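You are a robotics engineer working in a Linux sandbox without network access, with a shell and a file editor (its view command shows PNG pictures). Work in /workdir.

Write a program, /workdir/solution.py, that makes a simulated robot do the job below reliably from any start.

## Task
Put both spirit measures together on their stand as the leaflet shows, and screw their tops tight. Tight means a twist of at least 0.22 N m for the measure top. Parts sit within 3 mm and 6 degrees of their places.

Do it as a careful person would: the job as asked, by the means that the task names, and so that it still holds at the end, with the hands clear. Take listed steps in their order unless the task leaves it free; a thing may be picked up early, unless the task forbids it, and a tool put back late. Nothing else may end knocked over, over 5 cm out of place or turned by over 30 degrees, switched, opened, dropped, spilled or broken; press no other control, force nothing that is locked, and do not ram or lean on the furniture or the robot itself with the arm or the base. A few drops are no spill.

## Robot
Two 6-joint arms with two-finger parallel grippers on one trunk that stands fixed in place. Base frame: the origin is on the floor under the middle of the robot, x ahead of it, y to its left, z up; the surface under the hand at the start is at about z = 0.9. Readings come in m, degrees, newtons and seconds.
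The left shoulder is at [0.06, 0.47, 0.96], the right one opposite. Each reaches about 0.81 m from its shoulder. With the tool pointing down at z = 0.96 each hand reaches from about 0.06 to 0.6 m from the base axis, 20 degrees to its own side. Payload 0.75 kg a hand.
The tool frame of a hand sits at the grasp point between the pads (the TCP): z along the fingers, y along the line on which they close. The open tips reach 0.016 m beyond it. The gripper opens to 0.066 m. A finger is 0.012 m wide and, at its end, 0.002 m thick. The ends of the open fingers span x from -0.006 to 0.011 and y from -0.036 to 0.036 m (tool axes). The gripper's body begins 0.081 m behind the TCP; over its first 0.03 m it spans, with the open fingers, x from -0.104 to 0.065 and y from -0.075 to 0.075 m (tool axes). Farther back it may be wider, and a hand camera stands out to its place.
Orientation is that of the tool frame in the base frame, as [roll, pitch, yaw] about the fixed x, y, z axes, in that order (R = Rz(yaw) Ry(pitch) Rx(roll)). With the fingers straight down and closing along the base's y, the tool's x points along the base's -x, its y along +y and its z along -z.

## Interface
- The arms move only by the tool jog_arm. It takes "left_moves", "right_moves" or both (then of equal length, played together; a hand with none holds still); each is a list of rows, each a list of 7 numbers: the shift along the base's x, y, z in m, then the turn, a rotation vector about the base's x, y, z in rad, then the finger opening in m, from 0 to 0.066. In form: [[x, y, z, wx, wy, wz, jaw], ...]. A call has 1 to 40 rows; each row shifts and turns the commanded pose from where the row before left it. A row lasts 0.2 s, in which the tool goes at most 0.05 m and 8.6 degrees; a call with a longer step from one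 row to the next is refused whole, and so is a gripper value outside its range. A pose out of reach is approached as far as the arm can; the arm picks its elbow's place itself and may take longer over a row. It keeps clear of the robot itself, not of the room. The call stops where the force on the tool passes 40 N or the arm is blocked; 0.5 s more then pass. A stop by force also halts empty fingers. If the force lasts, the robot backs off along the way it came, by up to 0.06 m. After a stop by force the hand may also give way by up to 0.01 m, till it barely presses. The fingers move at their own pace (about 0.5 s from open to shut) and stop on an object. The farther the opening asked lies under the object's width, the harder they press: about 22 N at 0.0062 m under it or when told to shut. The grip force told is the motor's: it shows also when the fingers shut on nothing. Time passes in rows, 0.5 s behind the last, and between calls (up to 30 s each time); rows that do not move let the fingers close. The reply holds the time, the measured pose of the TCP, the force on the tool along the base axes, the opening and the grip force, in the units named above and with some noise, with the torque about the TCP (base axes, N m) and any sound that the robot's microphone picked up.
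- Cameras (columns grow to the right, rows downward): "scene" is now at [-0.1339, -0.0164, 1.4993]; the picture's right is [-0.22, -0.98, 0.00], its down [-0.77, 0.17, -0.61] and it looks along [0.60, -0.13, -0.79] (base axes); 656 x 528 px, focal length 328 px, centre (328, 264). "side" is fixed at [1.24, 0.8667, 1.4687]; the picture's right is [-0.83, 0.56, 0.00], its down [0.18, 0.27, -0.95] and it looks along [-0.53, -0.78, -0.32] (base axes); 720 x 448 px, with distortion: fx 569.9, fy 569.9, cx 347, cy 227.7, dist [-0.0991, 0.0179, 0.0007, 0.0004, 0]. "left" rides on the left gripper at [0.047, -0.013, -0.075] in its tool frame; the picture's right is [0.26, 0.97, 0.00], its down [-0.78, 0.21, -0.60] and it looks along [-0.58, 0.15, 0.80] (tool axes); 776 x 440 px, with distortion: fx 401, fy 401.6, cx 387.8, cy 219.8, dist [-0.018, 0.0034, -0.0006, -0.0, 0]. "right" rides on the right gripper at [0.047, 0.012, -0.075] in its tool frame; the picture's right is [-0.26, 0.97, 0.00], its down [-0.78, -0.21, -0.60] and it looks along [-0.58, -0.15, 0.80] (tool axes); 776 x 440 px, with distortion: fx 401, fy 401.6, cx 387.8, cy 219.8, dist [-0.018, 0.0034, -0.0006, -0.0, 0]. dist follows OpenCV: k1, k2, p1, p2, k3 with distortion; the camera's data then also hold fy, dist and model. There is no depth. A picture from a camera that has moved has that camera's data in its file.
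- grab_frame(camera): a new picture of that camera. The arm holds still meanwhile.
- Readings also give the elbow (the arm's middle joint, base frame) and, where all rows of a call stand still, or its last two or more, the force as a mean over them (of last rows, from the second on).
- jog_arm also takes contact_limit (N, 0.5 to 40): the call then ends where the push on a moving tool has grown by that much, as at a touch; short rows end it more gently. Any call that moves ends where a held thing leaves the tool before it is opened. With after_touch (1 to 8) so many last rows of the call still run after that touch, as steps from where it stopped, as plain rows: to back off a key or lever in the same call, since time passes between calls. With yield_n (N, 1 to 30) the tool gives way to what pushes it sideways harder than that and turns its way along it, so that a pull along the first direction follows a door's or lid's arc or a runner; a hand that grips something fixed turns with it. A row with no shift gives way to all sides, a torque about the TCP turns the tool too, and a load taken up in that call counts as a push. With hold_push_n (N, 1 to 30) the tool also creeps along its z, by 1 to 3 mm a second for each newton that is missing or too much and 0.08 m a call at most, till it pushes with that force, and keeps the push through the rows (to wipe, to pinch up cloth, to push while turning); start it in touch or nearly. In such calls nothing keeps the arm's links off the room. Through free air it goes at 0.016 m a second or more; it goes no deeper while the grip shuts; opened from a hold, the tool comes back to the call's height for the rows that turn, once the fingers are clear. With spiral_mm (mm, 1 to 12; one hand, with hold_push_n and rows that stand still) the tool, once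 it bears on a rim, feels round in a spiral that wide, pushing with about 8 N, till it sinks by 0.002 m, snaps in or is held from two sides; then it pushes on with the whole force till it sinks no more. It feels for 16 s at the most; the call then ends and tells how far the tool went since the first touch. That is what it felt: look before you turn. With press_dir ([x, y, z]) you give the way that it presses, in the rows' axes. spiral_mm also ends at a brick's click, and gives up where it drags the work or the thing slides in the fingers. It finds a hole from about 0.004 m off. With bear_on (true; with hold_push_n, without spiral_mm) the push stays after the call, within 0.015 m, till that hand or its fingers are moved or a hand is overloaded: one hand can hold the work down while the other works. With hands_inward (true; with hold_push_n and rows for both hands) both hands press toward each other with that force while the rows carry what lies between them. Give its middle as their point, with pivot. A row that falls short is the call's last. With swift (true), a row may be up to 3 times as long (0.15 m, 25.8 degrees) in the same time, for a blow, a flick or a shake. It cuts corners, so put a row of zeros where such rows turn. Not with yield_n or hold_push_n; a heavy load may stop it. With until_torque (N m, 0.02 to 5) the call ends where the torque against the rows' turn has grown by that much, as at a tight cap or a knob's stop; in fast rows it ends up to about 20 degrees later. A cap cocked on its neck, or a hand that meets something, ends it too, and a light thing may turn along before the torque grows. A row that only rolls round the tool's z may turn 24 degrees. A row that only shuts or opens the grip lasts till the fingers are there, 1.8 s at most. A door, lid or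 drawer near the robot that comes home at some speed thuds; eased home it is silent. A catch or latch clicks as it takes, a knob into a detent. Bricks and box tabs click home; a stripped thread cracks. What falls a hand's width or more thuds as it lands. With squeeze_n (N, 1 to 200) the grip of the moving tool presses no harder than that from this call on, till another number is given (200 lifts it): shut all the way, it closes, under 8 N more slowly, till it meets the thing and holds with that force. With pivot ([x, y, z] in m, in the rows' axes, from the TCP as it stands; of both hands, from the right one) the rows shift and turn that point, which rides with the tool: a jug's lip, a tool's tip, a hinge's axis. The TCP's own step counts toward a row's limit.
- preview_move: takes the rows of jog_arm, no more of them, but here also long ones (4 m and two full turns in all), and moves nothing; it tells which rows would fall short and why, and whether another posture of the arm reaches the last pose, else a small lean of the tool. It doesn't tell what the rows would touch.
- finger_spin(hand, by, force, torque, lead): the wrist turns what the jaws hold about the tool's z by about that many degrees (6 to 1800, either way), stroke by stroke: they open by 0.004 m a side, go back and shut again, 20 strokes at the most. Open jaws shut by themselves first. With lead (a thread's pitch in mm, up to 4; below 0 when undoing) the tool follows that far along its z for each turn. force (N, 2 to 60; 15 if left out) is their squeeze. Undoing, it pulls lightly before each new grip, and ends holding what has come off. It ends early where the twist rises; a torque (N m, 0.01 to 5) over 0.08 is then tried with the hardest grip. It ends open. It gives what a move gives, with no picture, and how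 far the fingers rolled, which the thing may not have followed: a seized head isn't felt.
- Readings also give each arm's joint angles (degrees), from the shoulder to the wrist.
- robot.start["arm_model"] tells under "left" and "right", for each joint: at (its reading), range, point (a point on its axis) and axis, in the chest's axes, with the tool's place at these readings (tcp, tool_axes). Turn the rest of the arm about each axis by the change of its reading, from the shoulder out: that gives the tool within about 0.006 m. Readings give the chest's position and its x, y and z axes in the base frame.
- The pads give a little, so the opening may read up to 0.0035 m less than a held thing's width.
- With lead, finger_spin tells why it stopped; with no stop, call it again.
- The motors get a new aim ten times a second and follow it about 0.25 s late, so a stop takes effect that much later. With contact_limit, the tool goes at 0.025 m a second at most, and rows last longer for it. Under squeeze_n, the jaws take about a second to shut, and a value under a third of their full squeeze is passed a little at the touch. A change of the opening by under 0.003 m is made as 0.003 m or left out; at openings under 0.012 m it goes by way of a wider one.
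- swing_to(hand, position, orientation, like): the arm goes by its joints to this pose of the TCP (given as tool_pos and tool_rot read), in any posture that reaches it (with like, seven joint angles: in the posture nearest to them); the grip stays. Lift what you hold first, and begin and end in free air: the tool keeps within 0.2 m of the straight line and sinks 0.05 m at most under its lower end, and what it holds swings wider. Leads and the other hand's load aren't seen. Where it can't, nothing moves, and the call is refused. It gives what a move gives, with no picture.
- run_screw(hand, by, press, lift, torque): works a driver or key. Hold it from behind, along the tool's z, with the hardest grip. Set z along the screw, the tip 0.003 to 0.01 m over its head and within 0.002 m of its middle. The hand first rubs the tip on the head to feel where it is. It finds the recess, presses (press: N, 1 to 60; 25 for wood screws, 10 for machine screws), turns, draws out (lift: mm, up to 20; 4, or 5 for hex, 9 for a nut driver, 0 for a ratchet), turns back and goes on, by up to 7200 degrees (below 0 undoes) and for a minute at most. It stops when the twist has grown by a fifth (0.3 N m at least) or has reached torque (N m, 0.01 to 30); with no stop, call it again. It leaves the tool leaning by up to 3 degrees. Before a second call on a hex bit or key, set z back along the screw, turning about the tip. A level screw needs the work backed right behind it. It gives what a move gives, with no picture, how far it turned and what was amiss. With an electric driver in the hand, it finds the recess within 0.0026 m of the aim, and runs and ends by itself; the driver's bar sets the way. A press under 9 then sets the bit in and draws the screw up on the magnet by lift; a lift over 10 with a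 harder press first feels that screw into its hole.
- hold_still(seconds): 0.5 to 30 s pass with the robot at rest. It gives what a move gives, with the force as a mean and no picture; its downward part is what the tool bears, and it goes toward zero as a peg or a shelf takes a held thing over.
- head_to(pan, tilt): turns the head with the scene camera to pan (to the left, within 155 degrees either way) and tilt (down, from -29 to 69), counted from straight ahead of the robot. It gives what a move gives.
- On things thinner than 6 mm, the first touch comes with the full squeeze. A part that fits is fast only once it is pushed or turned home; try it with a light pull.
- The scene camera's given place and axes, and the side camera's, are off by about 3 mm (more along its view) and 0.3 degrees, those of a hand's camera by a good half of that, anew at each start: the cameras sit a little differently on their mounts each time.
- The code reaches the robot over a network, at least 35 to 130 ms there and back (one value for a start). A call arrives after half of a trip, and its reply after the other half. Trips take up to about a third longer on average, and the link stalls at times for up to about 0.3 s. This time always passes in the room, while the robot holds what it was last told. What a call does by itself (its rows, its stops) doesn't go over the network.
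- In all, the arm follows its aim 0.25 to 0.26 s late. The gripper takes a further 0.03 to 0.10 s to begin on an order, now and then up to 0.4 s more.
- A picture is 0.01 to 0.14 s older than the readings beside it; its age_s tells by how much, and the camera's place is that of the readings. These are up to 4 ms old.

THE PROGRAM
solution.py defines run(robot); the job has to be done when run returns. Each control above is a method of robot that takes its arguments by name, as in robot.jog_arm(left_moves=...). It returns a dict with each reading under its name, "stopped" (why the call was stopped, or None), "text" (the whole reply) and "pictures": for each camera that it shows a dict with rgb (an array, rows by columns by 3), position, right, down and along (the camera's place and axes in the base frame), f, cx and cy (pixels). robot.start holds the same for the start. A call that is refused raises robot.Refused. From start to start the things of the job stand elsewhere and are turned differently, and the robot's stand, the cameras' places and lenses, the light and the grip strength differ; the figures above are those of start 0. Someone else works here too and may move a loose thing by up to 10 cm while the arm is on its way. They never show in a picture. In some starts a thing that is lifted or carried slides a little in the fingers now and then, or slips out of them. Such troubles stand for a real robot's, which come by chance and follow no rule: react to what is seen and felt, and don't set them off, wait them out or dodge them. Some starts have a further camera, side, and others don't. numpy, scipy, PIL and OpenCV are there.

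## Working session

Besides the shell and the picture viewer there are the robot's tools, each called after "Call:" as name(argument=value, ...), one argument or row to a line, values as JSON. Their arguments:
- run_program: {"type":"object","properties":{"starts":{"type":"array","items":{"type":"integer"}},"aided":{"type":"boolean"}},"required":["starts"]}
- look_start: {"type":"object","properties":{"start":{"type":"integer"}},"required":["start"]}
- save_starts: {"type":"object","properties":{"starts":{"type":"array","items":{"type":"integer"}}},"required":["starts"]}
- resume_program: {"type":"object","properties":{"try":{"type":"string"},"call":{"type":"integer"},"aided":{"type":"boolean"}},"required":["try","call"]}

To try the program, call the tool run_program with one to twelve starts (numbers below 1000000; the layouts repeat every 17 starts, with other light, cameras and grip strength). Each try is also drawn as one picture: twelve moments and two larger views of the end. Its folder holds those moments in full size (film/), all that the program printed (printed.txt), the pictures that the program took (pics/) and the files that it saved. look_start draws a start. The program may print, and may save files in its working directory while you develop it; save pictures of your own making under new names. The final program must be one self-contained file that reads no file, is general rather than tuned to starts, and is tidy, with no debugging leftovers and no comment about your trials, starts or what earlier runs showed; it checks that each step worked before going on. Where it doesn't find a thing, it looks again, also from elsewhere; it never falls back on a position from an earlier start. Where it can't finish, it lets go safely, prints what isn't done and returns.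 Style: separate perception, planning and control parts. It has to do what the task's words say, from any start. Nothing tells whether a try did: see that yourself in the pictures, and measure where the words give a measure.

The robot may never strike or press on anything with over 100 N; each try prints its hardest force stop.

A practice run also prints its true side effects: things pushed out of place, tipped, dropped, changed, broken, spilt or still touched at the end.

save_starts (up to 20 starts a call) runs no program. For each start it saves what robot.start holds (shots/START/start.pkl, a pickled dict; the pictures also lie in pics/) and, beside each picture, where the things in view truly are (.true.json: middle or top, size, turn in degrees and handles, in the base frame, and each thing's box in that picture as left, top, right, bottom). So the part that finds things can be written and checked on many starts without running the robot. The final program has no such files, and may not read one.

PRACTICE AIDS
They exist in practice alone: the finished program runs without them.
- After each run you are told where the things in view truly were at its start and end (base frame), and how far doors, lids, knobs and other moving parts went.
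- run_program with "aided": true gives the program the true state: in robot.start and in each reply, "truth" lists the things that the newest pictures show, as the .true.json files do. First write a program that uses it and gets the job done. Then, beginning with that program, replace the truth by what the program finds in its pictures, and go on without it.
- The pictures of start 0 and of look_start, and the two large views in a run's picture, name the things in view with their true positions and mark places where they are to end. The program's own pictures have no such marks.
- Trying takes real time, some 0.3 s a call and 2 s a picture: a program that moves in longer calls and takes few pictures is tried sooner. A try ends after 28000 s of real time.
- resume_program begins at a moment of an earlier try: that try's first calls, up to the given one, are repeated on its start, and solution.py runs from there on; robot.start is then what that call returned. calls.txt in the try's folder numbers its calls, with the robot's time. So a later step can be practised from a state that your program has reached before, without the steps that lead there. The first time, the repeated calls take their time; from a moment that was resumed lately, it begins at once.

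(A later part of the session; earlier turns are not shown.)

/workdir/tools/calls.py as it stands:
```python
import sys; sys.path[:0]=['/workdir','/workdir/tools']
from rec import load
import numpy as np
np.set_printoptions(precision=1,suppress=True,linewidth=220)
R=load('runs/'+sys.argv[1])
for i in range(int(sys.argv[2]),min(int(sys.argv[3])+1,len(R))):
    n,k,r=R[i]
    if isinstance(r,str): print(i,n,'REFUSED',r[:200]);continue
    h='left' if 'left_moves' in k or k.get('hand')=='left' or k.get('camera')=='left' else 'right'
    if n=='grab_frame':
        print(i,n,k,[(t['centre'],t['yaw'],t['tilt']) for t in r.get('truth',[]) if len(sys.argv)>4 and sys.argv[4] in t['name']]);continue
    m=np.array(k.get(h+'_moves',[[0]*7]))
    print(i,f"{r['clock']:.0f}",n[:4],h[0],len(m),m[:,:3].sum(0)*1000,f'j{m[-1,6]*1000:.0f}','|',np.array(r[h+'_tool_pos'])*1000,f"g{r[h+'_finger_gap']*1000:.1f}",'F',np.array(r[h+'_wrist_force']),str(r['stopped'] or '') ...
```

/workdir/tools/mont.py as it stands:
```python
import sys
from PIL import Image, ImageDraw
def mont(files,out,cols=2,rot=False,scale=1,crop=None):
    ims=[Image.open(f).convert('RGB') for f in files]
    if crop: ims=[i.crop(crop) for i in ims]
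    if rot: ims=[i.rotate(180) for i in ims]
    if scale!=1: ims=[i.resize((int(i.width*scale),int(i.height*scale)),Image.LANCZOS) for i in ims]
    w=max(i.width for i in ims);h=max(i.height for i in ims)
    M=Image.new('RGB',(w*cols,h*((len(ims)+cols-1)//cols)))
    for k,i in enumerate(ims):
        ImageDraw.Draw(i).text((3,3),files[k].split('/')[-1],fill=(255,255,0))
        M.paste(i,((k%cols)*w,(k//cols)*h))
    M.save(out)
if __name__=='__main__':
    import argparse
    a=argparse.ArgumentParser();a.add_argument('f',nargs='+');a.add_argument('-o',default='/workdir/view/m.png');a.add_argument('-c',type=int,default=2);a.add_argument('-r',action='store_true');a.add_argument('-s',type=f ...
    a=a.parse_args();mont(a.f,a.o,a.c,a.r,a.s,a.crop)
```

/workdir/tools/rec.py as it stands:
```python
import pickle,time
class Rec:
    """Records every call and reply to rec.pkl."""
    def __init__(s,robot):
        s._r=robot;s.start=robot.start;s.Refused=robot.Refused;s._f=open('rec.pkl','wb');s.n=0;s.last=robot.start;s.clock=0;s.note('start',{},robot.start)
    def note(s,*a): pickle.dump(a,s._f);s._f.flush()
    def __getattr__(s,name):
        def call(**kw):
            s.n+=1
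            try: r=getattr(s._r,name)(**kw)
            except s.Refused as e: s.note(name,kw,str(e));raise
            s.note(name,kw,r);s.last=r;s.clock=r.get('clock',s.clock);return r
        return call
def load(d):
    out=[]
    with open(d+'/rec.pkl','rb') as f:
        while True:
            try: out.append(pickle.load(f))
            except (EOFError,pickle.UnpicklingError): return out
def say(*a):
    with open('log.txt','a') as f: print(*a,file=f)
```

```bash
cd /workdir; cat src/e_plan.py
```

```text
# ======================================================================================
# Planning
# ======================================================================================

REACH = 0.585                   # from shoulder to wrist, with the elbow still a little bent
SKIM = 0.998                    # height of the TCP at which the fingers clear the loose parts
CRUISE = 1.11                   # the same for the stand
JOINT_LIMITS = np.array([(-100, 100), (-40, 78), (0, 160), (-120, 120), (12, 120), (-165, 165)]) * DEG
TILTS = np.array([0, 10, 20, 30, 35]) * DEG
YAWS = np.array([0, 15, -15, 30, -30, 45, -45, 60, -60, 75, -75, 90, -90, 110, -110]) * DEG
TWISTS = np.array([0, 18, -18, 36, -36]) * DEG     # of the fingers against a bar's wings
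SLACK = 3 * MM                  # by how much margins may shrink once a part is in the fingers
TOP_GRIP = 15 * MM              # height of the TCP over the seat of a top that is turned
DRAG_REACH = 0.655              # from the shoulder to a rod by which the stand can be drawn


def stretch_of(hand, tools):
    return length(tools[..., :3, 3] - WRIST_TO_TCP * tools[..., :3, 2] - SHOULDER[hand])


def elbow_in(hand, joints):
    """Whether the elbow keeps from swinging out to the side of the robot, where a wall may be."""
    behind = 0.3 * np.sin(11.3 * DEG - joints[..., 1]) + 0.03
    return np.maximum(behind, 0) * np.sin(joints[..., 0]) * -np.sign(SHOULDER[hand][1]) < 0.11


def reachable(hand, tools, slack=0.0):
    joints, give = inverse_kinematics(SHOULDER[hand], tools), 15 * max(slack, 0)
    within = ((joints > JOINT_LIMITS[:, 0] - give) & (joints < JOINT_LIMITS[:, 1] + give)).all(-1)
    return (stretch_of(hand, tools) <= REACH + 2 * slack) & within & elbow_in(hand, joints)


def bearing(hand, point):
    return np.arctan2(point[1] - SHOULDER[hand][1], point[0] - SHOULDER[hand][0])


def stance_of(hand, tool):
    """A pose as bearing, distance and height from the shoulder, yaw against the bearing, and tilt."""
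    x, y, z = tool[:3, 3]
    yaw, course = np.arctan2(-tool[0, 1], tool[1, 1]), bearing(hand, (x, y))
    tilt = np.arctan2(tool[0, 2] * np.cos(yaw) + tool[1, 2] * np.sin(yaw), -tool[2, 2])
    return np.array([course, length(tool[:2, 3] - SHOULDER[hand][:2]), z, wrap(yaw - course), tilt])


def tool_of(hand, stance):
    course, distance, z, yaw, tilt = stance
    x, y = SHOULDER[hand][:2] + distance * np.array([np.cos(course), np.sin(course)])
    return pose((x, y, z), pointing(course + yaw, tilt))


def drawn_in(hand, stance):
    """The stance, moved towards the shoulder or away from it as far as is needed to reach it."""
    _, distance, z, yaw, tilt = stance
    rise = z + WRIST_TO_TCP * np.cos(tilt) - SHOULDER[hand][2]
    lean = WRIST_TO_TCP * np.sin(tilt)
    farthest = lean * np.cos(yaw) + np.sqrt((REACH + 0.005) ** 2 - rise ** 2 - (lean * np.sin(yaw)) ** 2)
    stance = np.r_[stance[0], min(distance, farthest), stance[2:]]
    while stance[1] < farthest and not elbow_in(hand, inverse_kinematics(SHOULDER[hand], tool_of(hand, stance))):
        stance[1] += 0.005
    return stance


def arch(hand, start, goal, height):
    """Poses that lead up from the start, across at a height and down to the goal."""
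    first, last = stance_of(hand, start), stance_of(hand, goal)
    high = [drawn_in(hand, np.r_[end[:2], max(end[2], height), end[3:]]) for end in (first, last)]
    poses = []
    for a, b in zip([first] + high, high + [last]):
        scale = np.array([0.025 / max(a[1], b[1]), 0.025, 0.02, 7 * DEG, 5 * DEG])
        count = int(np.ceil(length((b - a) / scale) - 0.1))
        poses += [tool_of(hand, drawn_in(hand, a + (b - a) * min((k + 1) / count, 1)))
                  for k in range(count and count + 1)]
    return poses[:-1] + [goal]


def between(start, end, step=0.02):
    """Poses along the straight line from one pose to another, both included."""
    change = difference(start, end)
    count = int(max(length(change[:3]) / step, length(change[3:]) / (5 * DEG))) + 1
    return [nudged(start, change * k / count) for k in range(count + 1)]


def parking(hand):
    return tool_of(hand, (0, 0.2, 1.15, 0, 0))


def vantage(point, yaw, tilt, height, angle=22 * DEG):
    """The pose, at a given height, from which the camera sees a point at an angle off the fingers' line."""
    rotation = pointing(yaw, tilt)
    lens = rotation @ LENS
    ahead = (height + lens[2] - point[2]) * np.tan(tilt + angle)
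    return pose((*(point[:2] - lens[:2] - ahead * np.array([np.cos(yaw), np.sin(yaw)])), height), rotation)


def grasp_of(kind, tilt, twist=0.0):
    """The tool's pose in the frame of a part that it grips."""
    rotation = pointing(twist, tilt)
    pad = PAD * (kind is not TOP, 1, 1)     # a top has to sit on the axis about which the wrist rolls
    height = kind.grip[0] * MM + (kind is not RING) * 3 * MM * np.sin(tilt)
    return pose(np.array([0, 0, height]) - rotation @ pad, rotation)


def tilts_for(kind):
    return TILTS[:1] if kind is TOP else TILTS


def opening_for(kind):
    return min(kind.width + 0.022, FULL_OPENING)


@dataclass
class Pick:
    hand: str
    thing: Thing
    grasp: np.ndarray           # the tool's pose in the thing's frame
    spin: float                 # turn of that frame about its axis, for round things
    hover: np.ndarray = None    # the tool's pose for a last look at the thing
    cost: float = 0.0

    @property
    def frame(self):
        return self.thing.frame @ pose(rotation=turn(2, self.spin))

    @property
    def style(self):
        """What is the same for all picks that leave the thing sitting in a hand in the same way."""
        return self.hand, self.grasp.round(4).tobytes()


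@dataclass
class Mounting:
    spin: float                 # turn of the part against the stand
    release: float              # height of the part at which it is let go
    hover: np.ndarray           # the tool's pose for a last look at part and stand
    cost: float


@dataclass
class Haul:
    places: list                # that the stand goes through
    rod: Rod                    # by which it is moved first
    shift: np.ndarray           # of that rod

    def sweep(self, margin=0.0):
        """Points that cover the table over which the stand slides."""
        plan = np.stack(np.meshgrid(np.linspace(-1, 1, 15) * (0.095 + margin),
                                    np.linspace(-1, 1, 7) * (0.035 + margin), [0]), -1).reshape(-1, 3)
        return np.vstack([apply(on_table(place), plan)[:, :2] for place in self.places[::-2]])


class Planner:
    """Chooses poses and paths that are within reach and touch nothing."""

    def __init__(self, bench):
        self.bench = bench
        self.unrest = 0         # grows with setbacks, so that other ways are tried
        self.chance = np.random.default_rng(0)

    def strain(self, hand, tool):
        """A cost for poses with the wrist twisted or the arm stretched."""
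        return (0.5 * abs(stance_of(hand, tool)[3]) + max(stretch_of(hand, tool) - 0.55, 0) / 0.04
                + 0.3 * self.unrest * self.chance.random())

    def clearance(self, hand, tools, solids, points, load=()):
        """The least distance of the forearm, a load and solids that ride with the tool from points and the room."""
        least = 0.05
        for tool in tools:
            near = points[length(points - tool[:3, 3]) < 0.33]
            joints = inverse_kinematics(SHOULDER[hand], tool)
            wrist = tool[:3, 3] - WRIST_TO_TCP * tool[:3, 2]
            forearm = (turn(2, joints[0]) @ turn(1, joints[1] + joints[2]))[:, 2]
            beside = near - wrist - np.clip((near - wrist) @ forearm, -FOREARM, 0)[:, None] * forearm
            local = apply(inverse(tool), near)
            gaps = [solid.distance(local) for solid in solids] + [length(beside) - FOREARM_RADIUS]
            if load:
                kind, held = load
                gaps += [solid.distance(apply(inverse(held), local)) for solid in kind.shape]
            body = apply(tool, np.vstack([box.corners for box in GRIPPER_BODY]))
            gaps += [body[:, 2] - TABLE, self.bench.span + 0.012 - np.abs(body[:, 1])]
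            least = min(gap.min(initial=least) for gap in gaps)
        return least

    def obstacles(self, *but):
        """Points on all things on the table, leaving out some loose things or rods with their parts."""
        bench = self.bench
        if bench.stand is None:
            return np.zeros((0, 3))
        own = [STAND.shape[0].skin(8 * MM)] + [self.stack_skin(rod) for rod in RODS if rod not in but]
        points = [apply(bench.stand.frame, np.vstack(own))]
        points += [apply(thing.frame, thing.kind.skin) for thing in bench.loose
                   if thing not in but and not (thing.rod and thing.rod in but)]
        return np.vstack(points + [apply(on_table(place), RAILS) for place in bench.holders])

    def stack_skin(self, rod):
        return np.vstack([skin(rod.shape, 4 * MM)]
                         + [kind.skin + rod.at(rod.seats[kind]) for kind in self.bench.stacks[rod]])

    def route(self, hand, start, goal, opening, load=()):
        """The lowest arch from one pose to another that keeps well clear of everything."""
        solids, points = fingers(opening) + GRIPPER_BODY, self.obstacles()
        ends = [(end, self.clearance(hand, [end], solids, points, load) - 2 * MM) for end in (start, goal)]

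        def spare(tool):
            needed = min([0.018] + [room + 0.25 * length((tool - end)[:2, 3]) for end, room in ends])
            return self.clearance(hand, [tool], solids, points, load) - needed

        routes = []
        for height in (0, SKIM + 0.015, 1.06, CRUISE, CRUISE + 0.03):
            poses = arch(hand, start, goal, height)
            spares = [spare(tool) for tool in [start] + poses]
            for a, b, *room in zip([start] + poses, poses, spares[:], spares[1:]):
                if min(room) < 0.02:
                    spares += map(spare, between(a, b, 0.008)[1:-1])
            if min(spares) >= 0:
                return poses
            routes.append((min(spares), poses))
        return max(routes, key=lambda route: route[0])[1]

    def hover(self, hand, point, radius, yaws, tilt, heights, load=(), angle=22 * DEG):
        """The first pose, over the given yaws and heights, with a free view of what lies within a radius of a point."""
        solids, points = fingers(FULL_OPENING) + GRIPPER_BODY, self.obstacles()
        others = cKDTree(points[length(points[:, :2] - point[:2]) > radius])
        for share, yaw, height in itertools.product((1, 0.5, 0), yaws, heights):
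            tool = vantage(point, yaw, share * tilt, height, angle)
            if (reachable(hand, tool) and others.query(np.linspace(point, apply(tool, LENS), 30))[0].min() > 0.012
                    and self.clearance(hand, [tool], solids, points, load) > 0.012):
                return tool
        return None

    def lookouts(self, point, radius, hand=None, heights=(CRUISE,)):
        """Hands and their poses from which a point and its surroundings are seen, from several sides."""
        hands = sorted(HANDS, key=lambda other: length(point - SHOULDER[other]) - (other == hand))
        for hand, yaw in itertools.product(hands, np.roll(YAWS[[0, 3, 4, 7, 8]], self.unrest)):
            tool = self.hover(hand, point, radius, [bearing(hand, point) + yaw], 20 * DEG, heights, angle=27 * DEG)
            if tool is not None:
                yield hand, tool

    def first_looks(self, hand):
        """Poses from which a hand sees the stand (the first two) and its own side of the table."""
        side, stand = np.sign(SHOULDER[hand][1]), self.bench.stand.place
        looks = [(stand[:2] - back * np.array([np.cos(yaw), np.sin(yaw)]), yaw, tilt) for yaw, back, tilt in
                 ((-50 * DEG * side, 0.13, 15 * DEG), (-5 * DEG * side, 0.12, 10 * DEG))]
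        looks += [((stand[0] - back, y * side), 0.0, 15 * DEG)
                  for back, y in ((0.22, 0.17), (0.06, 0.2), (0.06, 0.5), (0.22, 0.5))]
        tools = [pose((*spot, CRUISE), pointing(yaw, tilt)) for spot, yaw, tilt in looks]
        return [tool_of(hand, drawn_in(hand, stance_of(hand, tool))) for tool in tools]

    def picks(self, thing, tilts=TILTS, hands=HANDS):
        """The ways of picking a thing up, the easiest first."""
        kind, frame = thing.kind, thing.frame
        points, options = self.obstacles(thing), []
        points = points[points[:, 2] > frame[2, 3] + MM]
        solids = fingers(opening_for(kind)) + GRIPPER_BODY
        for hand, tilt in itertools.product(hands, tilts):
            if kind.period:
                turns = itertools.product((0, np.pi), TWISTS)
            elif thing.on_rails:
                along = min(self.bench.holders, key=thing.distance)[2] - heading(frame)
                turns = [(along, 0.0), (along + np.pi, 0.0)]    # the fingers close in between the rails
            else:
                turns = [(bearing(hand, frame[:3, 3]) + offset - heading(frame), 0.0) for offset in YAWS]
            for spin, twist in turns:
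                pick = Pick(hand, thing, grasp_of(kind, tilt, twist), spin)
                tool = pick.frame @ pick.grasp
                tools = np.array(between(tool, raised(tool, max(kind.height + LEAD_IN, thing.lift)), 0.03))
                if reachable(hand, tools).all():
                    pick.cost = self.strain(hand, tool) + abs(tilt - 12 * DEG)
                    options.append((pick, tools, heading(pick.frame) + twist, tilt))
        for pick, tools, yaw, tilt in sorted(options, key=lambda option: option[0].cost):
            if self.clearance(pick.hand, tools, solids, points) > 0.006:
                middle = apply(frame, (0, 0, kind.height / 2))
                yaws = np.r_[yaw, bearing(pick.hand, middle) + YAWS[[0, 3, 4, 7, 8]]]
                radius = 0.035 if thing.on_rails or thing.rod else kind.radius + 2 * MM
                pick.hover = self.hover(pick.hand, middle, radius, yaws, tilt, (SKIM, 1.05, CRUISE))
                if pick.hover is not None:
                    yield pick

    def can_pick(self, thing, hands=HANDS):
        return next(self.picks(thing, hands=hands), None) is not None

    def over_rod(self, rod, height, spin):
        """The frame of a part that is centred on a rod."""
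        return self.bench.stand.frame @ pose(rod.at(height), turn(2, spin))

    def on_top(self, hand, rod, yaw):
        """The tool's pose for turning the top on a rod, with the whole rim between the pads."""
        point = apply(self.bench.stand.frame, rod.at(rod.seats[TOP] + TOP_GRIP))
        return pose(point, pointing(bearing(hand, point) + yaw))

    def mounting(self, hand, kind, held, rod, slack=0.0):
        """The easiest way of lowering a held part onto a rod, or None."""
        stand, grasp, best = self.bench.stand.frame, inverse(held), None
        others, own = self.obstacles(rod), apply(stand, self.stack_skin(rod))
        others = others[others[:, 2] > TABLE + 0.023]
        solids = fingers(kind.width + 0.012) + GRIPPER_BODY
        facing = bearing(hand, apply(stand, rod.at(0))) - heading(stand) - np.arctan2(-grasp[0, 1], grasp[1, 1])
        for spin in (0.0, np.pi) if kind.period else facing + YAWS:
            high = self.over_rod(rod, rod.summit(kind) + LEAD_IN, spin) @ grasp
            cost = self.strain(hand, high)
            if best and cost > best.cost or not reachable(hand, high, slack):
                continue
            for release in rod.seats[kind] + np.arange(0, (10 if kind is SPRING else 7) * MM + slack, 3 * MM):
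                low = self.over_rod(rod, release, spin) @ grasp
                if self.clearance(hand, [low], GRIPPER_BODY, own) > 2 * MM:
                    break
            else:
                continue
            cost += (release - rod.seats[kind]) / 0.02
            tools = np.array(between(low, high, 0.03))
            if best and cost > best.cost or not reachable(hand, tools, slack).all():
                continue
            if self.clearance(hand, tools, solids, others) > 0.007 - slack:
                course, _, height, yaw, tilt = stance_of(hand, high)
                hover = self.hover(hand, apply(stand, rod.at(0.022)), 0.16, (course + yaw, course), tilt,
                                   (height, height + 0.03), (kind, held))
                best = best if hover is None else Mounting(spin, release, hover, cost)
        return best

    def mounting_as_held(self, hand, kind, held, rod):
        return self.mounting(hand, kind, held, rod) or self.mounting(hand, kind, held, rod, SLACK)

    def mounters(self, kind, rod):
        """The hands that could put a part of this kind on a rod."""
        grasps = [grasp_of(kind, tilt, twist) for tilt in tilts_for(kind) for twist in TWISTS[:5 if kind.period else 1]]
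        return [hand for hand in HANDS if any(self.mounting(hand, kind, inverse(grasp), rod) for grasp in grasps)]

    def direct(self, thing, rod):
        """The easiest pick from which a thing can go straight onto its rod, or None."""
        mountings, best, lowest = {}, None, np.inf
        for pick in self.picks(thing, tilts_for(thing.kind)):
            if pick.cost > lowest:
                break
            if pick.style not in mountings:
                mountings[pick.style] = self.mounting(pick.hand, thing.kind, inverse(pick.grasp), rod)
            mounting = mountings[pick.style]
            if mounting and pick.cost + mounting.cost < lowest:
                best, lowest = pick, pick.cost + mounting.cost
        return best

    def spots(self, thing, hand, avoid):
        """Bare places with room for a thing, well spread; those that are roomy and near a hand first."""
        bench, spots = self.bench, []
        taken = np.vstack([self.obstacles(thing)[:, :2], *avoid])
        room = cKDTree(taken).query(bench.bare)[0] - thing.kind.width / 2
        inland = cKDTree(bench.unknown).query(bench.bare)[0] - thing.kind.radius
        fits = (room > 0.022) & (inland > 0.005)
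        far = np.maximum(length(bench.bare - SHOULDER[hand][:2]), 0.42)
        cost = (3 * far + length(bench.bare - thing.place[:2]) - 5 * np.minimum(room, 0.05)
                - 6 * np.minimum(inland, 0.025) + 0.25 * (length(bench.bare - self.meeting_place()) < 0.09))
        for spot in bench.bare[fits][np.argsort(cost[fits])]:
            if all(length(spot - other) > 0.025 for other in spots):
                spots.append(spot)
        return spots

    def meeting_place(self):
        """The point of the table that both hands reach best."""
        inland = self.bench.bare[cKDTree(self.bench.unknown).query(self.bench.bare)[0] > 0.035]
        return inland[np.max([length(inland - SHOULDER[hand][:2]) for hand in HANDS], 0).argmin()]

    def can_set_down(self, hand, kind, held, frame, points, slack=0.0):
        tool, solids = frame @ inverse(held), fingers(kind.width + 0.014) + GRIPPER_BODY
        tools = np.array(between(tool, raised(tool, 0.06), 0.03))
        return (reachable(hand, tools, slack).all()
                and self.clearance(hand, tools, solids, points, (kind, held)) > 0.01 - slack)

    def settings_down(self, hand, kind, held, spot, points):
        """The frames in which a held part can be set down on a spot, the easiest first."""
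        grasp = inverse(held)
        for spin in bearing(hand, spot) - np.arctan2(-grasp[0, 1], grasp[1, 1]) + YAWS[[0, 3, 4, 7, 8]]:
            if self.can_set_down(hand, kind, held, on_table((*spot, spin)), points):
                yield on_table((*spot, spin))

    def setting_down(self, hand, kind, held, wanted=None):
        """The wanted frame if a held part can be set down in it, or else some other one, or None."""
        points = self.obstacles()
        if wanted is not None and self.can_set_down(hand, kind, held, wanted, points, SLACK):
            return wanted
        thing = Thing(kind, self.bench.stand.place if wanted is None else place_of(wanted), UPRIGHT)
        return next((frame for spot in self.spots(thing, hand, ())
                     for frame in self.settings_down(hand, kind, held, spot, points)), None)

    def ferry(self, thing, hand, useful, avoid=()):
        """A pick, and a frame towards a hand in which the thing is of use; None if there are none."""
        picks, points, kind = {}, self.obstacles(thing), thing.kind
        for pick in self.picks(thing):
            picks.setdefault(pick.style, pick)

        def moves(spot):
            return ((pick, frame) for pick in picks.values()
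                    for frame in self.settings_down(pick.hand, kind, inverse(pick.grasp), spot, points))

        options = (move for spot in self.spots(thing, hand, avoid)
                   for move in itertools.islice(moves(spot), 5 if kind.period else 1))
        for pick, frame in itertools.islice(options, 100 if kind.period else 30):
            with self.bench.supposing(thing, place_of(frame)):
                if useful(thing):
                    return pick, frame
        return None

    def search_points(self, near, views):
        """Points of the table to be searched: first those near some places that the views have not covered."""
        bench = self.bench
        depths = [thing.place[0] for thing in bench.loose + [bench.stand]]
        xs = np.arange(max(np.mean(depths) - 0.18, 0.2), np.mean(depths) + 0.26, 0.03)
        ys = np.arange(-bench.span - 0.12, bench.span + 0.12, 0.03)
        points = np.stack(np.meshgrid(xs, ys, [TABLE]), -1).reshape(-1, 3)
        points = points[STAND.shape[0].distance(apply(inverse(bench.stand.frame), points)) > 0.01]
        covered = np.any([bench.covers(view, points) for view in views], 0)
        return points[np.argsort(cKDTree(near).query(points[:, :2])[0] + 0.15 * covered)]

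    def far_rod(self, hand):
        return max(RODS, key=lambda rod: length(apply(self.bench.stand.frame, rod.at(0)) - SHOULDER[hand]))

    def main_hand(self):
        """The hand on whose side most of the parts lie."""
        return HANDS[int(np.mean([thing.place[1] for thing in self.bench.loose] or [0]) < 0)]

    def within_reach(self, hand, place, margin=0.0):
        """Whether a hand could screw the tops onto a stand at this place."""
        tips = apply(on_table(place), [rod.at(rod.tip + LEAD_IN) for rod in RODS])
        tools = pose(tips, turn(2, bearing(hand, place))) @ grasp_of(TOP, 0.0)
        return reachable(hand, tools, -margin / 2).all()

    def in_the_way(self, haul):
        swept = cKDTree(haul.sweep())
        return [thing for thing in self.bench.loose if not thing.rod
                and swept.query(apply(thing.frame, thing.kind.skin)[:, :2])[0].min() < 0.02]

    def haul(self, hand):
        """The easiest way of sliding the stand into a hand's reach, or None.

        The near rod is drawn along a straight line. While the hand cannot get at that rod,
        the stand is first pushed lengthwise by its far one.
        """
        bench, options, shoulder = self.bench, [], SHOULDER[hand][:2]
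        far = self.far_rod(hand)
        near = next(rod for rod in RODS if rod is not far)
        back, front = (apply(bench.stand.frame, rod.at(0))[:2] for rod in (far, near))
        pushes = np.arange(30)[:, None] * 0.01 * (front - back) / length(front - back)
        push = pushes[np.argmax(length(front + pushes - shoulder) < DRAG_REACH)]
        way_in, unknown = trail(bench.stand.place, far, push), cKDTree(bench.unknown)
        for course in bearing(hand, front + push) + np.pi + np.arange(-80, 81, 4) * DEG:
            step = 0.01 * np.array([np.cos(course), np.sin(course)])
            places = trail(way_in[-1], near, 40 * step)
            steps = next((k for k, place in enumerate(places) if self.within_reach(hand, place, 0.015)), None)
            if steps:
                first = (far, push * (1 + 0.01 / length(push))) if push.any() else (near, steps * step)
                haul = Haul(way_in + places[1:steps + 1], *first)
                swept = haul.sweep()
                strays = (unknown.query(swept)[0] < 0.008).sum() / 3
                strays += sum((length(swept - place[:2]) < 0.055).sum() for place in bench.holders)
                swing = abs(wrap(haul.places[-1][2] - np.pi / 2, np.pi))
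                options.append((strays + len(self.in_the_way(haul)) + 2 * swing + 0.15 * steps, haul))
        return min(options, key=lambda option: option[0])[1] if options else None

    def pull(self, rod, shift):
        """How to draw a rod along, or some of the way: the hand, its way in to the grip, and the shift."""
        bench, options = self.bench, []
        here, tilt = apply(bench.stand.frame, rod.at(0)), TILTS[-1]
        grasp = shifted(grasp_of(STAND, tilt), (0, 0, 10 * MM) if bench.stacks[rod] else (4 * MM, 0, 0))
        course = np.arctan2(shift[1], shift[0])
        for share, hand, offset in itertools.product((1, 0.5), HANDS, YAWS[:13]):
            move, yaw = np.r_[shift, 0] * share * min(1, 0.12 / length(shift)), bearing(hand, here) + offset
            tool = pose(here, turn(2, yaw)) @ grasp
            back = shifted(tool, -0.05 * turn(2, yaw)[:, 0])
            way_in = [raised(back, 0.05), back] + between(back, tool)
            way_out = between(tool, shifted(tool, move)) + [shifted(step, move) for step in way_in]
            if reachable(hand, np.array(way_in + way_out)).all():
                slippery = abs(np.cos(course - yaw))        # along the fingers, the rod is held by friction alone
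                options.append((self.strain(hand, tool) + 1.5 * slippery - 2 * share, hand, way_in, way_out, move))
        solids = fingers(0.03) + GRIPPER_BODY
        own, others, loose = apply(bench.stand.frame, self.stack_skin(rod)), self.obstacles(rod), self.obstacles(*RODS)
        for _, hand, way_in, way_out, move in sorted(options, key=lambda option: option[0]):
            if (self.clearance(hand, way_in, solids, others) > 0.004
                    and self.clearance(hand, way_in, GRIPPER_BODY, own) > 0.006
                    and self.clearance(hand, way_out, solids, loose) > 0.006):
                return hand, way_in, move
        return None
```

```bash
cd /workdir; grep -n '!!' runs/034_start*/log.txt | cut -c1-200 | sed 's#runs/034_start##' | head -70; echo; awk '$1>=370 && $1<=425' runs/034_start154/log.txt | cut -c1-180
```

```text
144/log.txt:125: 275   540 !! Setback put_on the part could not be put on as it was held
145/log.txt:101: 223   451 !! Setback pick_up the part is not where it was
146/log.txt:295: 554  1149 !! Setback advance the part is not on its seat
147/log.txt:126: 255   512 !! review: moved near [ 389.  -292.2]
147/log.txt:127: 255   512 !! Setback pick_up something has been moved near the hand
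147/log.txt:147: 290   581 !! Setback pick_up the fingers have missed the part
148/log.txt:103: 208   414 !! Setback pick_up the part is not where it was
149/log.txt:57: 134   294 !! stop stopped in row 12 (right hand): the held thing left the tool; the commanded pose is now the measured
149/log.txt:63: 144   316 !! stop stopped in row 14 (right hand): the held thing left the tool; the commanded pose is now the measured
149/log.txt:98: 198   413 !! Setback pick_up the part is not where it was
150/log.txt:80: 179   382 !! Setback pick_up the part is not where it was
150/log.txt:126: 267   554 !! review: moved near [ 424.5 -174.8]
150/log.txt:127: 267   554 !! Setback pick_up something has been moved near the hand
150/log.txt:145: 297   617 !! Setback pick_up the part is not where it was
151/log.txt:18:  59   158 !! stop stopped in row 3 (left hand): the force on the tool passed its limit at 43 N (the readings are from 
151/log.txt:19:  59   158 !! Bump set_down stopped in row 3 (left hand): the force on the tool passed its limit at 43 N (the readings are from after the stop); the commanded pose is now 
151/log.txt:25:  68   181 !! Setback advance the part is not on its seat
151/log.txt:128: 285   557 !! Setback advance the part is not on its seat
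151/log.txt:134: 295   575 !! Setback pick_up the fingers have missed the part
151/log.txt:140: 305   596 !! Setback pick_up the fingers have missed the part
151/log.txt:146: 318   619 !! Setback pick_up the fingers have missed the part
151/log.txt:152: 328   639 !! Setback pick_up the fingers have missed the part
151/log.txt:222: 476   902 !! Setback pick_up the fingers have missed the part
151/log.txt:228: 486   922 !! Setback pick_up the fingers have missed the part
151/log.txt:234: 497   942 !! Setback pick_up the fingers have missed the part
151/log.txt:320: 662  1236 !! Setback pick_up the fingers have missed the part
151/log.txt:326: 672  1256 !! Setback pick_up the fingers have missed the part
151/log.txt:380: 785  1452 !! Setback pick_up the fingers have missed the part
151/log.txt:382: 787  1457 !! Stuck mount the push bar does not go onto the 50 ml rod
152/log.txt:105: 225   453 !! Setback pick_up the fingers have missed the part
152/log.txt:148: 298   605 !! Setback advance the part is not on its seat
152/log.txt:152: 302   612 !! Setback pick_up the part is not where it was
152/log.txt:212: 441   950 !! Setback search a seal ring is not to be found
152/log.txt:263: 560  1208 !! Setback search a seal ring is not to be found
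152/log.txt:310: 672  1475 !! Setback search a seal ring is not to be found
152/log.txt:351: 766  1669 !! Setback search a seal ring is not to be found
152/log.txt:403: 894  1986 !! Setback search a seal ring is not to be found
152/log.txt:462:1032  2333 !! Setback search a seal ring is not to be found
152/log.txt:514:1152  2591 !! Setback search a seal ring is not to be found
152/log.txt:562:1264  2855 !! Setback search a seal ring is not to be found
152/log.txt:601:1358  3054 !! Setback search a seal ring is not to be found
152/log.txt:603:1360  3057 !! Stuck mount the seal ring does not go onto the 25 ml rod
154/log.txt:76: 183   396 !! Setback advance the part is not on its seat
154/log.txt:189: 386   779 !! Setback pick_up the fingers have missed the part
154/log.txt:195: 398   797 !! Setback pick_up the fingers have missed the part
154/log.txt:201: 409   814 !! Setback pick_up the fingers have missed the part
154/log.txt:376: 740  1510 !! Setback put_on the part could not be put on as it was held
155/log.txt:164: 314   620 !! review: moved near [ 293.6 -123.7]
155/log.txt:165: 314   620 !! Setback pick_up something has been moved near the hand
155/log.txt:317: 588  1214 !! Setback put_on the part could not be put on as it was held

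 371   752   reach 6 [ 0.2 -0.1  0.4]
 372   754   rim 79 [0.1 0.2 6.4] -> [-0.2  0.5 -6. ]
 373   756   let go [-1.2  1.  69.8] gap 41.4
 377   761   stand 2mm sup 0.74 share 0.95 off 0.3 yaw -0.1
 377   761   seat 1.07 [ 0.2  0.1  0.2  0.2 -0.5 -0. ] [([0.396, -0.13, 0.969], -136.0, 0)]
 377   761 == seal ring 50 ml
 377   761 pick seal ring right [ 530.1 -452.4] [-89.5  10. ]
 379   768   see 1.02 [-1.8 -0.7  1.4] 
 381   771   see 0.99 [-1.3 -0.4  1.2] 
 383   774   reach 2 [-0.6  0.6 -0.6]
 386   779 !! Setback pick_up the fingers have missed the part
 386   779   draw back
 388   783 pick seal ring right [ 529.4 -452.6] [-89.7  20. ]
 390   786   see 1.04 [ 1.1 -0.2  1.2] 
 392   788   see 0.86 [0.7 0.3 1. ] 
 395   792   reach 3 [-0.6 -0.9  0.5]
 398   797 !! Setback pick_up the fingers have missed the part
 398   797   draw back
 400   802 pick seal ring right [ 529.9 -452.8] [-89.6  20. ]
 402   804   see 1.04 [-1.1  0.3  1.1] 
 404   807   see 0.93 [-0.7  0.5  0.9] 
 406   810   reach 2 [-0.1 -0.3 -0.8]
 409   814 !! Setback pick_up the fingers have missed the part
 409   814   draw back
 411   819 pick seal ring right [ 529.5 -452.9] [90.3 10. ]
 413   826   see 1.10 [0.6 0.1 0.8] 
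 415   828   see 0.97 [ 0.5 -0.3  1.2] 
 418   832   reach 3 [-0.1 -0.8 -1.4]
 422   839   held 0.74 0.57 [ 1.  -0.4  0.6  0.  -2.   0.3] gap 19.4
 424   845   held 0.78 0.80 [ 0.2 -0.1 -0.3 -0.1 -0.5 -0.2] gap 19.4
 424   845   stand 2mm sup 0.71 share 0.36 off 0.5 yaw -0.0
```

```bash
cd /workdir; python tools/calls.py 034_start154 383 424 | cut -c1-220; echo; python tools/calls.py 034_start147 286 292| cut -c1-220;  python tools/calls.py 034_start152 221 227| cut -c1-220; grep -B6 -A3 'missed the part' runs/034_start147/log.txt runs/034_start152/log.txt | cut -c1-160
```

```text
383 774 jog_ r 4 [-0.4  3.4 -5.8] j64 | [ 520.4 -463.8  926.9] g66.0 F [1.6 0.2 2.8] 
384 776 jog_ r 2 [0. 0. 0.] j0 | [ 520.  -462.8  925.8] g48.6 F [ 0.9 -0.3  3.4] 
385 777 jog_ r 5 [0. 0. 0.] j0 | [ 520.  -462.8  925.7] g48.6 F [0.3 0.6 5.7] 
386 779 jog_ r 2 [0. 0. 0.] j64 | [ 519.9 -462.8  925.6] g64.7 F [-0.6  0.   0.8] 
387 780 jog_ r 2 [0. 0. 0.] j64 | [ 519.8 -462.8  925.4] g64.7 F [-0.1  0.2  1.6] 
388 783 jog_ r 15 [ -1.2   0.9 167.6] j64 | [ 519.9 -461.  1090.6] g64.7 F [-10.7  -1.1  -6.4] 
389 786 jog_ r 9 [  1.6  50.6 -94.1] j66 | [ 522.3 -411.6 1000.9] g64.7 F [2.2 0.4 3.8] 
390 grab_frame {'camera': 'right'} []
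391 788 jog_ r 7 [  0.3 -54.  -49.6] j64 | [ 520.  -462.1  941.7] g64.7 F [6.1 1.6 0.6] 
392 grab_frame {'camera': 'right'} []
393 790 jog_ r 3 [  2.3  -0.5 -12.3] j64 | [ 522.2 -463.4  937.1] g64.7 F [-1.4  0.2  1.9] 
394 791 jog_ r 5 [ 0.6 -0.6 -7.4] j64 | [ 524.  -464.5  931.7] g64.7 F [2.6 0.3 1.9] 
395 792 jog_ r 2 [-2.9  1.6 -0.6] j64 | [ 521.9 -464.2  929.8] g64.7 F [0.9 0.6 0.8] 
396 794 jog_ r 2 [0. 0. 0.] j0 | [ 520.4 -464.5  929. ] g49.3 F [-0.1  0.3  2.9] 
397 796 jog_ r 5 [0. 0. 0.] j0 | [ 520.4 -464.6  929. ] g49.3 F [-1.  -0.8  3.7] 
398 797 jog_ r 2 [0. 0. 0.] j64 | [ 520.3 -464.6  928.8] g64.2 F [ 0.1 -0.8  0. ] 
399 798 jog_ r 2 [0. 0. 0.] j64 | [ 520.2 -464.7  928.6] g64.2 F [-1.3  0.2  1.7] 
400 802 jog_ r 15 [ -1.3   3.5 165.8] j64 | [ 520.5 -461.2 1092.1] g64.2 F [-10.8  -2.4  -5.6] 
401 804 jog_ r 9 [  1.4  51.1 -95.9] j66 | [ 521.8 -410.4 1000.8] g64.2 F [2.  0.7 2.7] 
402 grab_frame {'camera': 'right'} []
403 807 jog_ r 7 [  1.3 -56.3 -49.5] j64 | [ 522.9 -463.7  946.1] g64.2 F [3.9 2.4 1.8] 
404 grab_frame {'camera': 'right'} []
405 808 jog_ r 4 [ -1.1   1.1 -16.4] j64 | [ 522.  -463.6  934.8] g64.2 F [1.9 0.6 1.9] 
406 810 jog_ r 4 [ 0.3  0.  -5.1] j64 | [ 522.  -463.6  928.7] g64.2 F [1.5 0.2 2.8] 
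407 812 jog_ r 2 [0. 0. 0.] j0 | [ 521.9 -464.4  928.3] g49.3 F [0.5 0.7 5.4] 
408 813 jog_ r 5 [0. 0. 0.] j0 | [ 521.9 -464.5  928.3] g49.3 F [-0.8  1.2  4.2] 
409 814 jog_ r 2 [0. 0. 0.] j64 | [ 521.8 -464.5  928.1] g64.2 F [0.7 0.8 2.3] 
410 815 jog_ r 2 [0. 0. 0.] j64 | [ 521.7 -464.6  927.8] g64.2 F [ 0.1 -0.4  1.4] 
411 819 jog_ r 15 [ -1.9   2.5 166.6] j64 | [ 519.5 -462.  1091.6] g64.2 F [-10.9  -2.8  -5.3] 
412 826 jog_ r 30 [  4.2 -32.7 -96.3] j66 | [ 522.4 -495.5  995.8] g64.2 F [-7.   0.4 -1.8] 
413 grab_frame {'camera': 'right'} []
414 828 jog_ r 7 [ -3.8  36.  -57.7] j64 | [ 519.7 -462.   943.9] g64.2 F [ 2.  -0.9  2.5] 
415 grab_frame {'camera': 'right'} []
416 830 jog_ r 4 [ -0.3   1.1 -12.6] j64 | [ 519.8 -459.   930.6] g64.2 F [ 3.1 -0.2  2.6] 
417 832 jog_ r 4 [-0.3 -3.1 -5.1] j64 | [ 520.6 -460.8  925.5] g64.2 F [0.4 0.8 2.8] 
418 832 jog_ r 2 [-2.3  0.7  0.2] j64 | [ 519.3 -460.9  924.1] g64.2 F [1.8 0.4 1.8] 
419 836 jog_ r 2 [0. 0. 0.] j0 | [ 518.2 -460.8  923.6] g19.4 F [ 3.8 -0.2  6.1] 
420 837 jog_ r 5 [0. 0. 0.] j0 | [ 518.1 -460.8  923.6] g19.4 F [2.7 0.2 5.7] 
421 839 jog_ r 4 [ 2.7 -1.1 51.9] j0 | [ 517.  -461.5  956.4] g19.4 F [-1.1 -0.2 -4.2] 
422 grab_frame {'camera': 'right'} []
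423 845 jog_ r 25 [-201.2  195.7  110.1] j0 | [ 321.3 -265.5 1074.8] g19.4 F [ 0.7 -1.1 -2.9] 
424 grab_frame {'camera': 'right'} []

286 575 jog_ r 4 [ -0.8  -3.2 -10.8] j64 | [ 516.1 -455.7  932.1] g65.9 F [1.5 1.4 3.7] 
287 576 jog_ r 5 [-0.3  3.  -6.8] j64 | [ 515.4 -454.9  924.1] g65.9 F [ 0.1 -0.3  2.6] 
288 578 jog_ r 2 [0. 0. 0.] j0 | [ 515.5 -454.1  921.8] g49.2 F [ 1.  -1.1  3.8] 
289 580 jog_ r 5 [0. 0. 0.] j0 | [ 515.5 -454.   921.8] g49.2 F [ 0.1 -0.8  5.1] 
290 581 jog_ r 2 [0. 0. 0.] j64 | [ 515.4 -454.   921.5] g64.2 F [ 1.1 -1.5  1.5] 
291 582 jog_ r 2 [0. 0. 0.] j64 | [ 515.3 -454.   921.3] g64.2 F [ 0.3 -0.4  1.6] 
292 586 jog_ r 15 [ -2.6  -0.6 169.7] j64 | [ 512.9 -454.4 1088.8] g64.2 F [-9.6 -0.6 -5.8] 
221 448 jog_ r 5 [ 0.5 -1.1 -6.4] j55 | [ 307.2 -466.   933.5] g55.0 F [-0.1  0.1  3.3] 
222 449 jog_ r 2 [-1.9  1.8 -0.4] j55 | [ 305.8 -465.1  932.5] g55.0 F [2.1 0.  1. ] 
223 450 jog_ r 2 [1.8 1.  0.3] j55 | [ 306.1 -464.6  932.2] g55.0 F [1.8 0.5 2.8] 
224 452 jog_ r 2 [0. 0. 0.] j0 | [ 306.6 -464.5  931.7] g35.5 F [0.8 0.5 7. ] 
225 453 jog_ r 2 [0. 0. 0.] j55 | [ 306.5 -464.7  931.7] g54.5 F [-1.2  0.5  0.8] 
226 454 jog_ r 2 [0. 0. 0.] j55 | [ 306.4 -464.7  931.5] g54.5 F [0.8 0.3 1.3] 
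227 458 jog_ r 15 [ -1.   -1.3 162.7] j55 | [ 303.9 -465.7 1091.1] g54.5 F [-2.9  0.  -4. ] 
runs/034_start147/log.txt- 281   562   seat 1.00 [ 0.3 -0.   0.4  0.4  0.5 -0. ] [([0.473, -0.31, 0.966], 177.0, 0)]
runs/034_start147/log.txt- 281   562 == seal ring 25 ml
runs/034_start147/log.txt- 281   562 pick seal ring right [ 516.7 -454.2] [71.4 10. ]
runs/034_start147/log.txt- 283   571   see 1.05 [-0.2  0.9  0.6] 
runs/034_start147/log.txt- 285   573   see 0.92 [0.  0.3 0.8] 
runs/034_start147/log.txt- 287   576   reach 2 [-0.4  0.5 -1.3]
runs/034_start147/log.txt: 290   581 !! Setback pick_up the fingers have missed the part
runs/034_start147/log.txt- 290   581   draw back
runs/034_start147/log.txt- 292   586 pick seal ring right [ 516.6 -453.7] [71.3 10. ]
runs/034_start147/log.txt- 294   588   see 1.03 [-1.3  0.2  0.5] 
--
runs/034_start152/log.txt- 214   437   seat 0.99 [ 0.3 -0.1 -2.2  0.1 -1.6  0. ] [([0.377, -0.209, 0.943], -133.0, 0)]
runs/034_start152/log.txt- 214   437 == valve body 25 ml
runs/034_start152/log.txt- 214   437 pick valve body right [ 302.7 -461. ] [ 0. 10.]
runs/034_start152/log.txt- 216   441   see 0.96 (0.59) [-0.5  0.1  0.8] 
runs/034_start152/log.txt- 218   443   see 0.97 (0.57) [-0.8  0.   1.2] 
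runs/034_start152/log.txt- 223   450   reach 5 [-0.3 -0.4 -1.3]
runs/034_start152/log.txt: 225   453 !! Setback pick_up the fingers have missed the part
runs/034_start152/log.txt- 225   453   draw back
runs/034_start152/log.txt- 227   458 pick valve body right [ 302.5 -460.9] [ 0. 10.]
runs/034_start152/log.txt- 229   460   see 0.97 (0.60) [-1.2  4.   0.8] 
```

```bash
cd /workdir; ls runs/034_start154/o03{81,92}* runs/034_start154/o04{04,15}*; python tools/mont.py runs/034_start154/o0381_see.jpg runs/034_start154/o0392_see.jpg runs/034_start154/o0404_see.jpg runs/034_start154/o0415_see.jpg -o /tmp/m.png
```

```text
runs/034_start154/o0381_see.jpg
runs/034_start154/o0392_see.jpg
runs/034_start154/o0404_see.jpg
runs/034_start154/o0415_see.jpg
```

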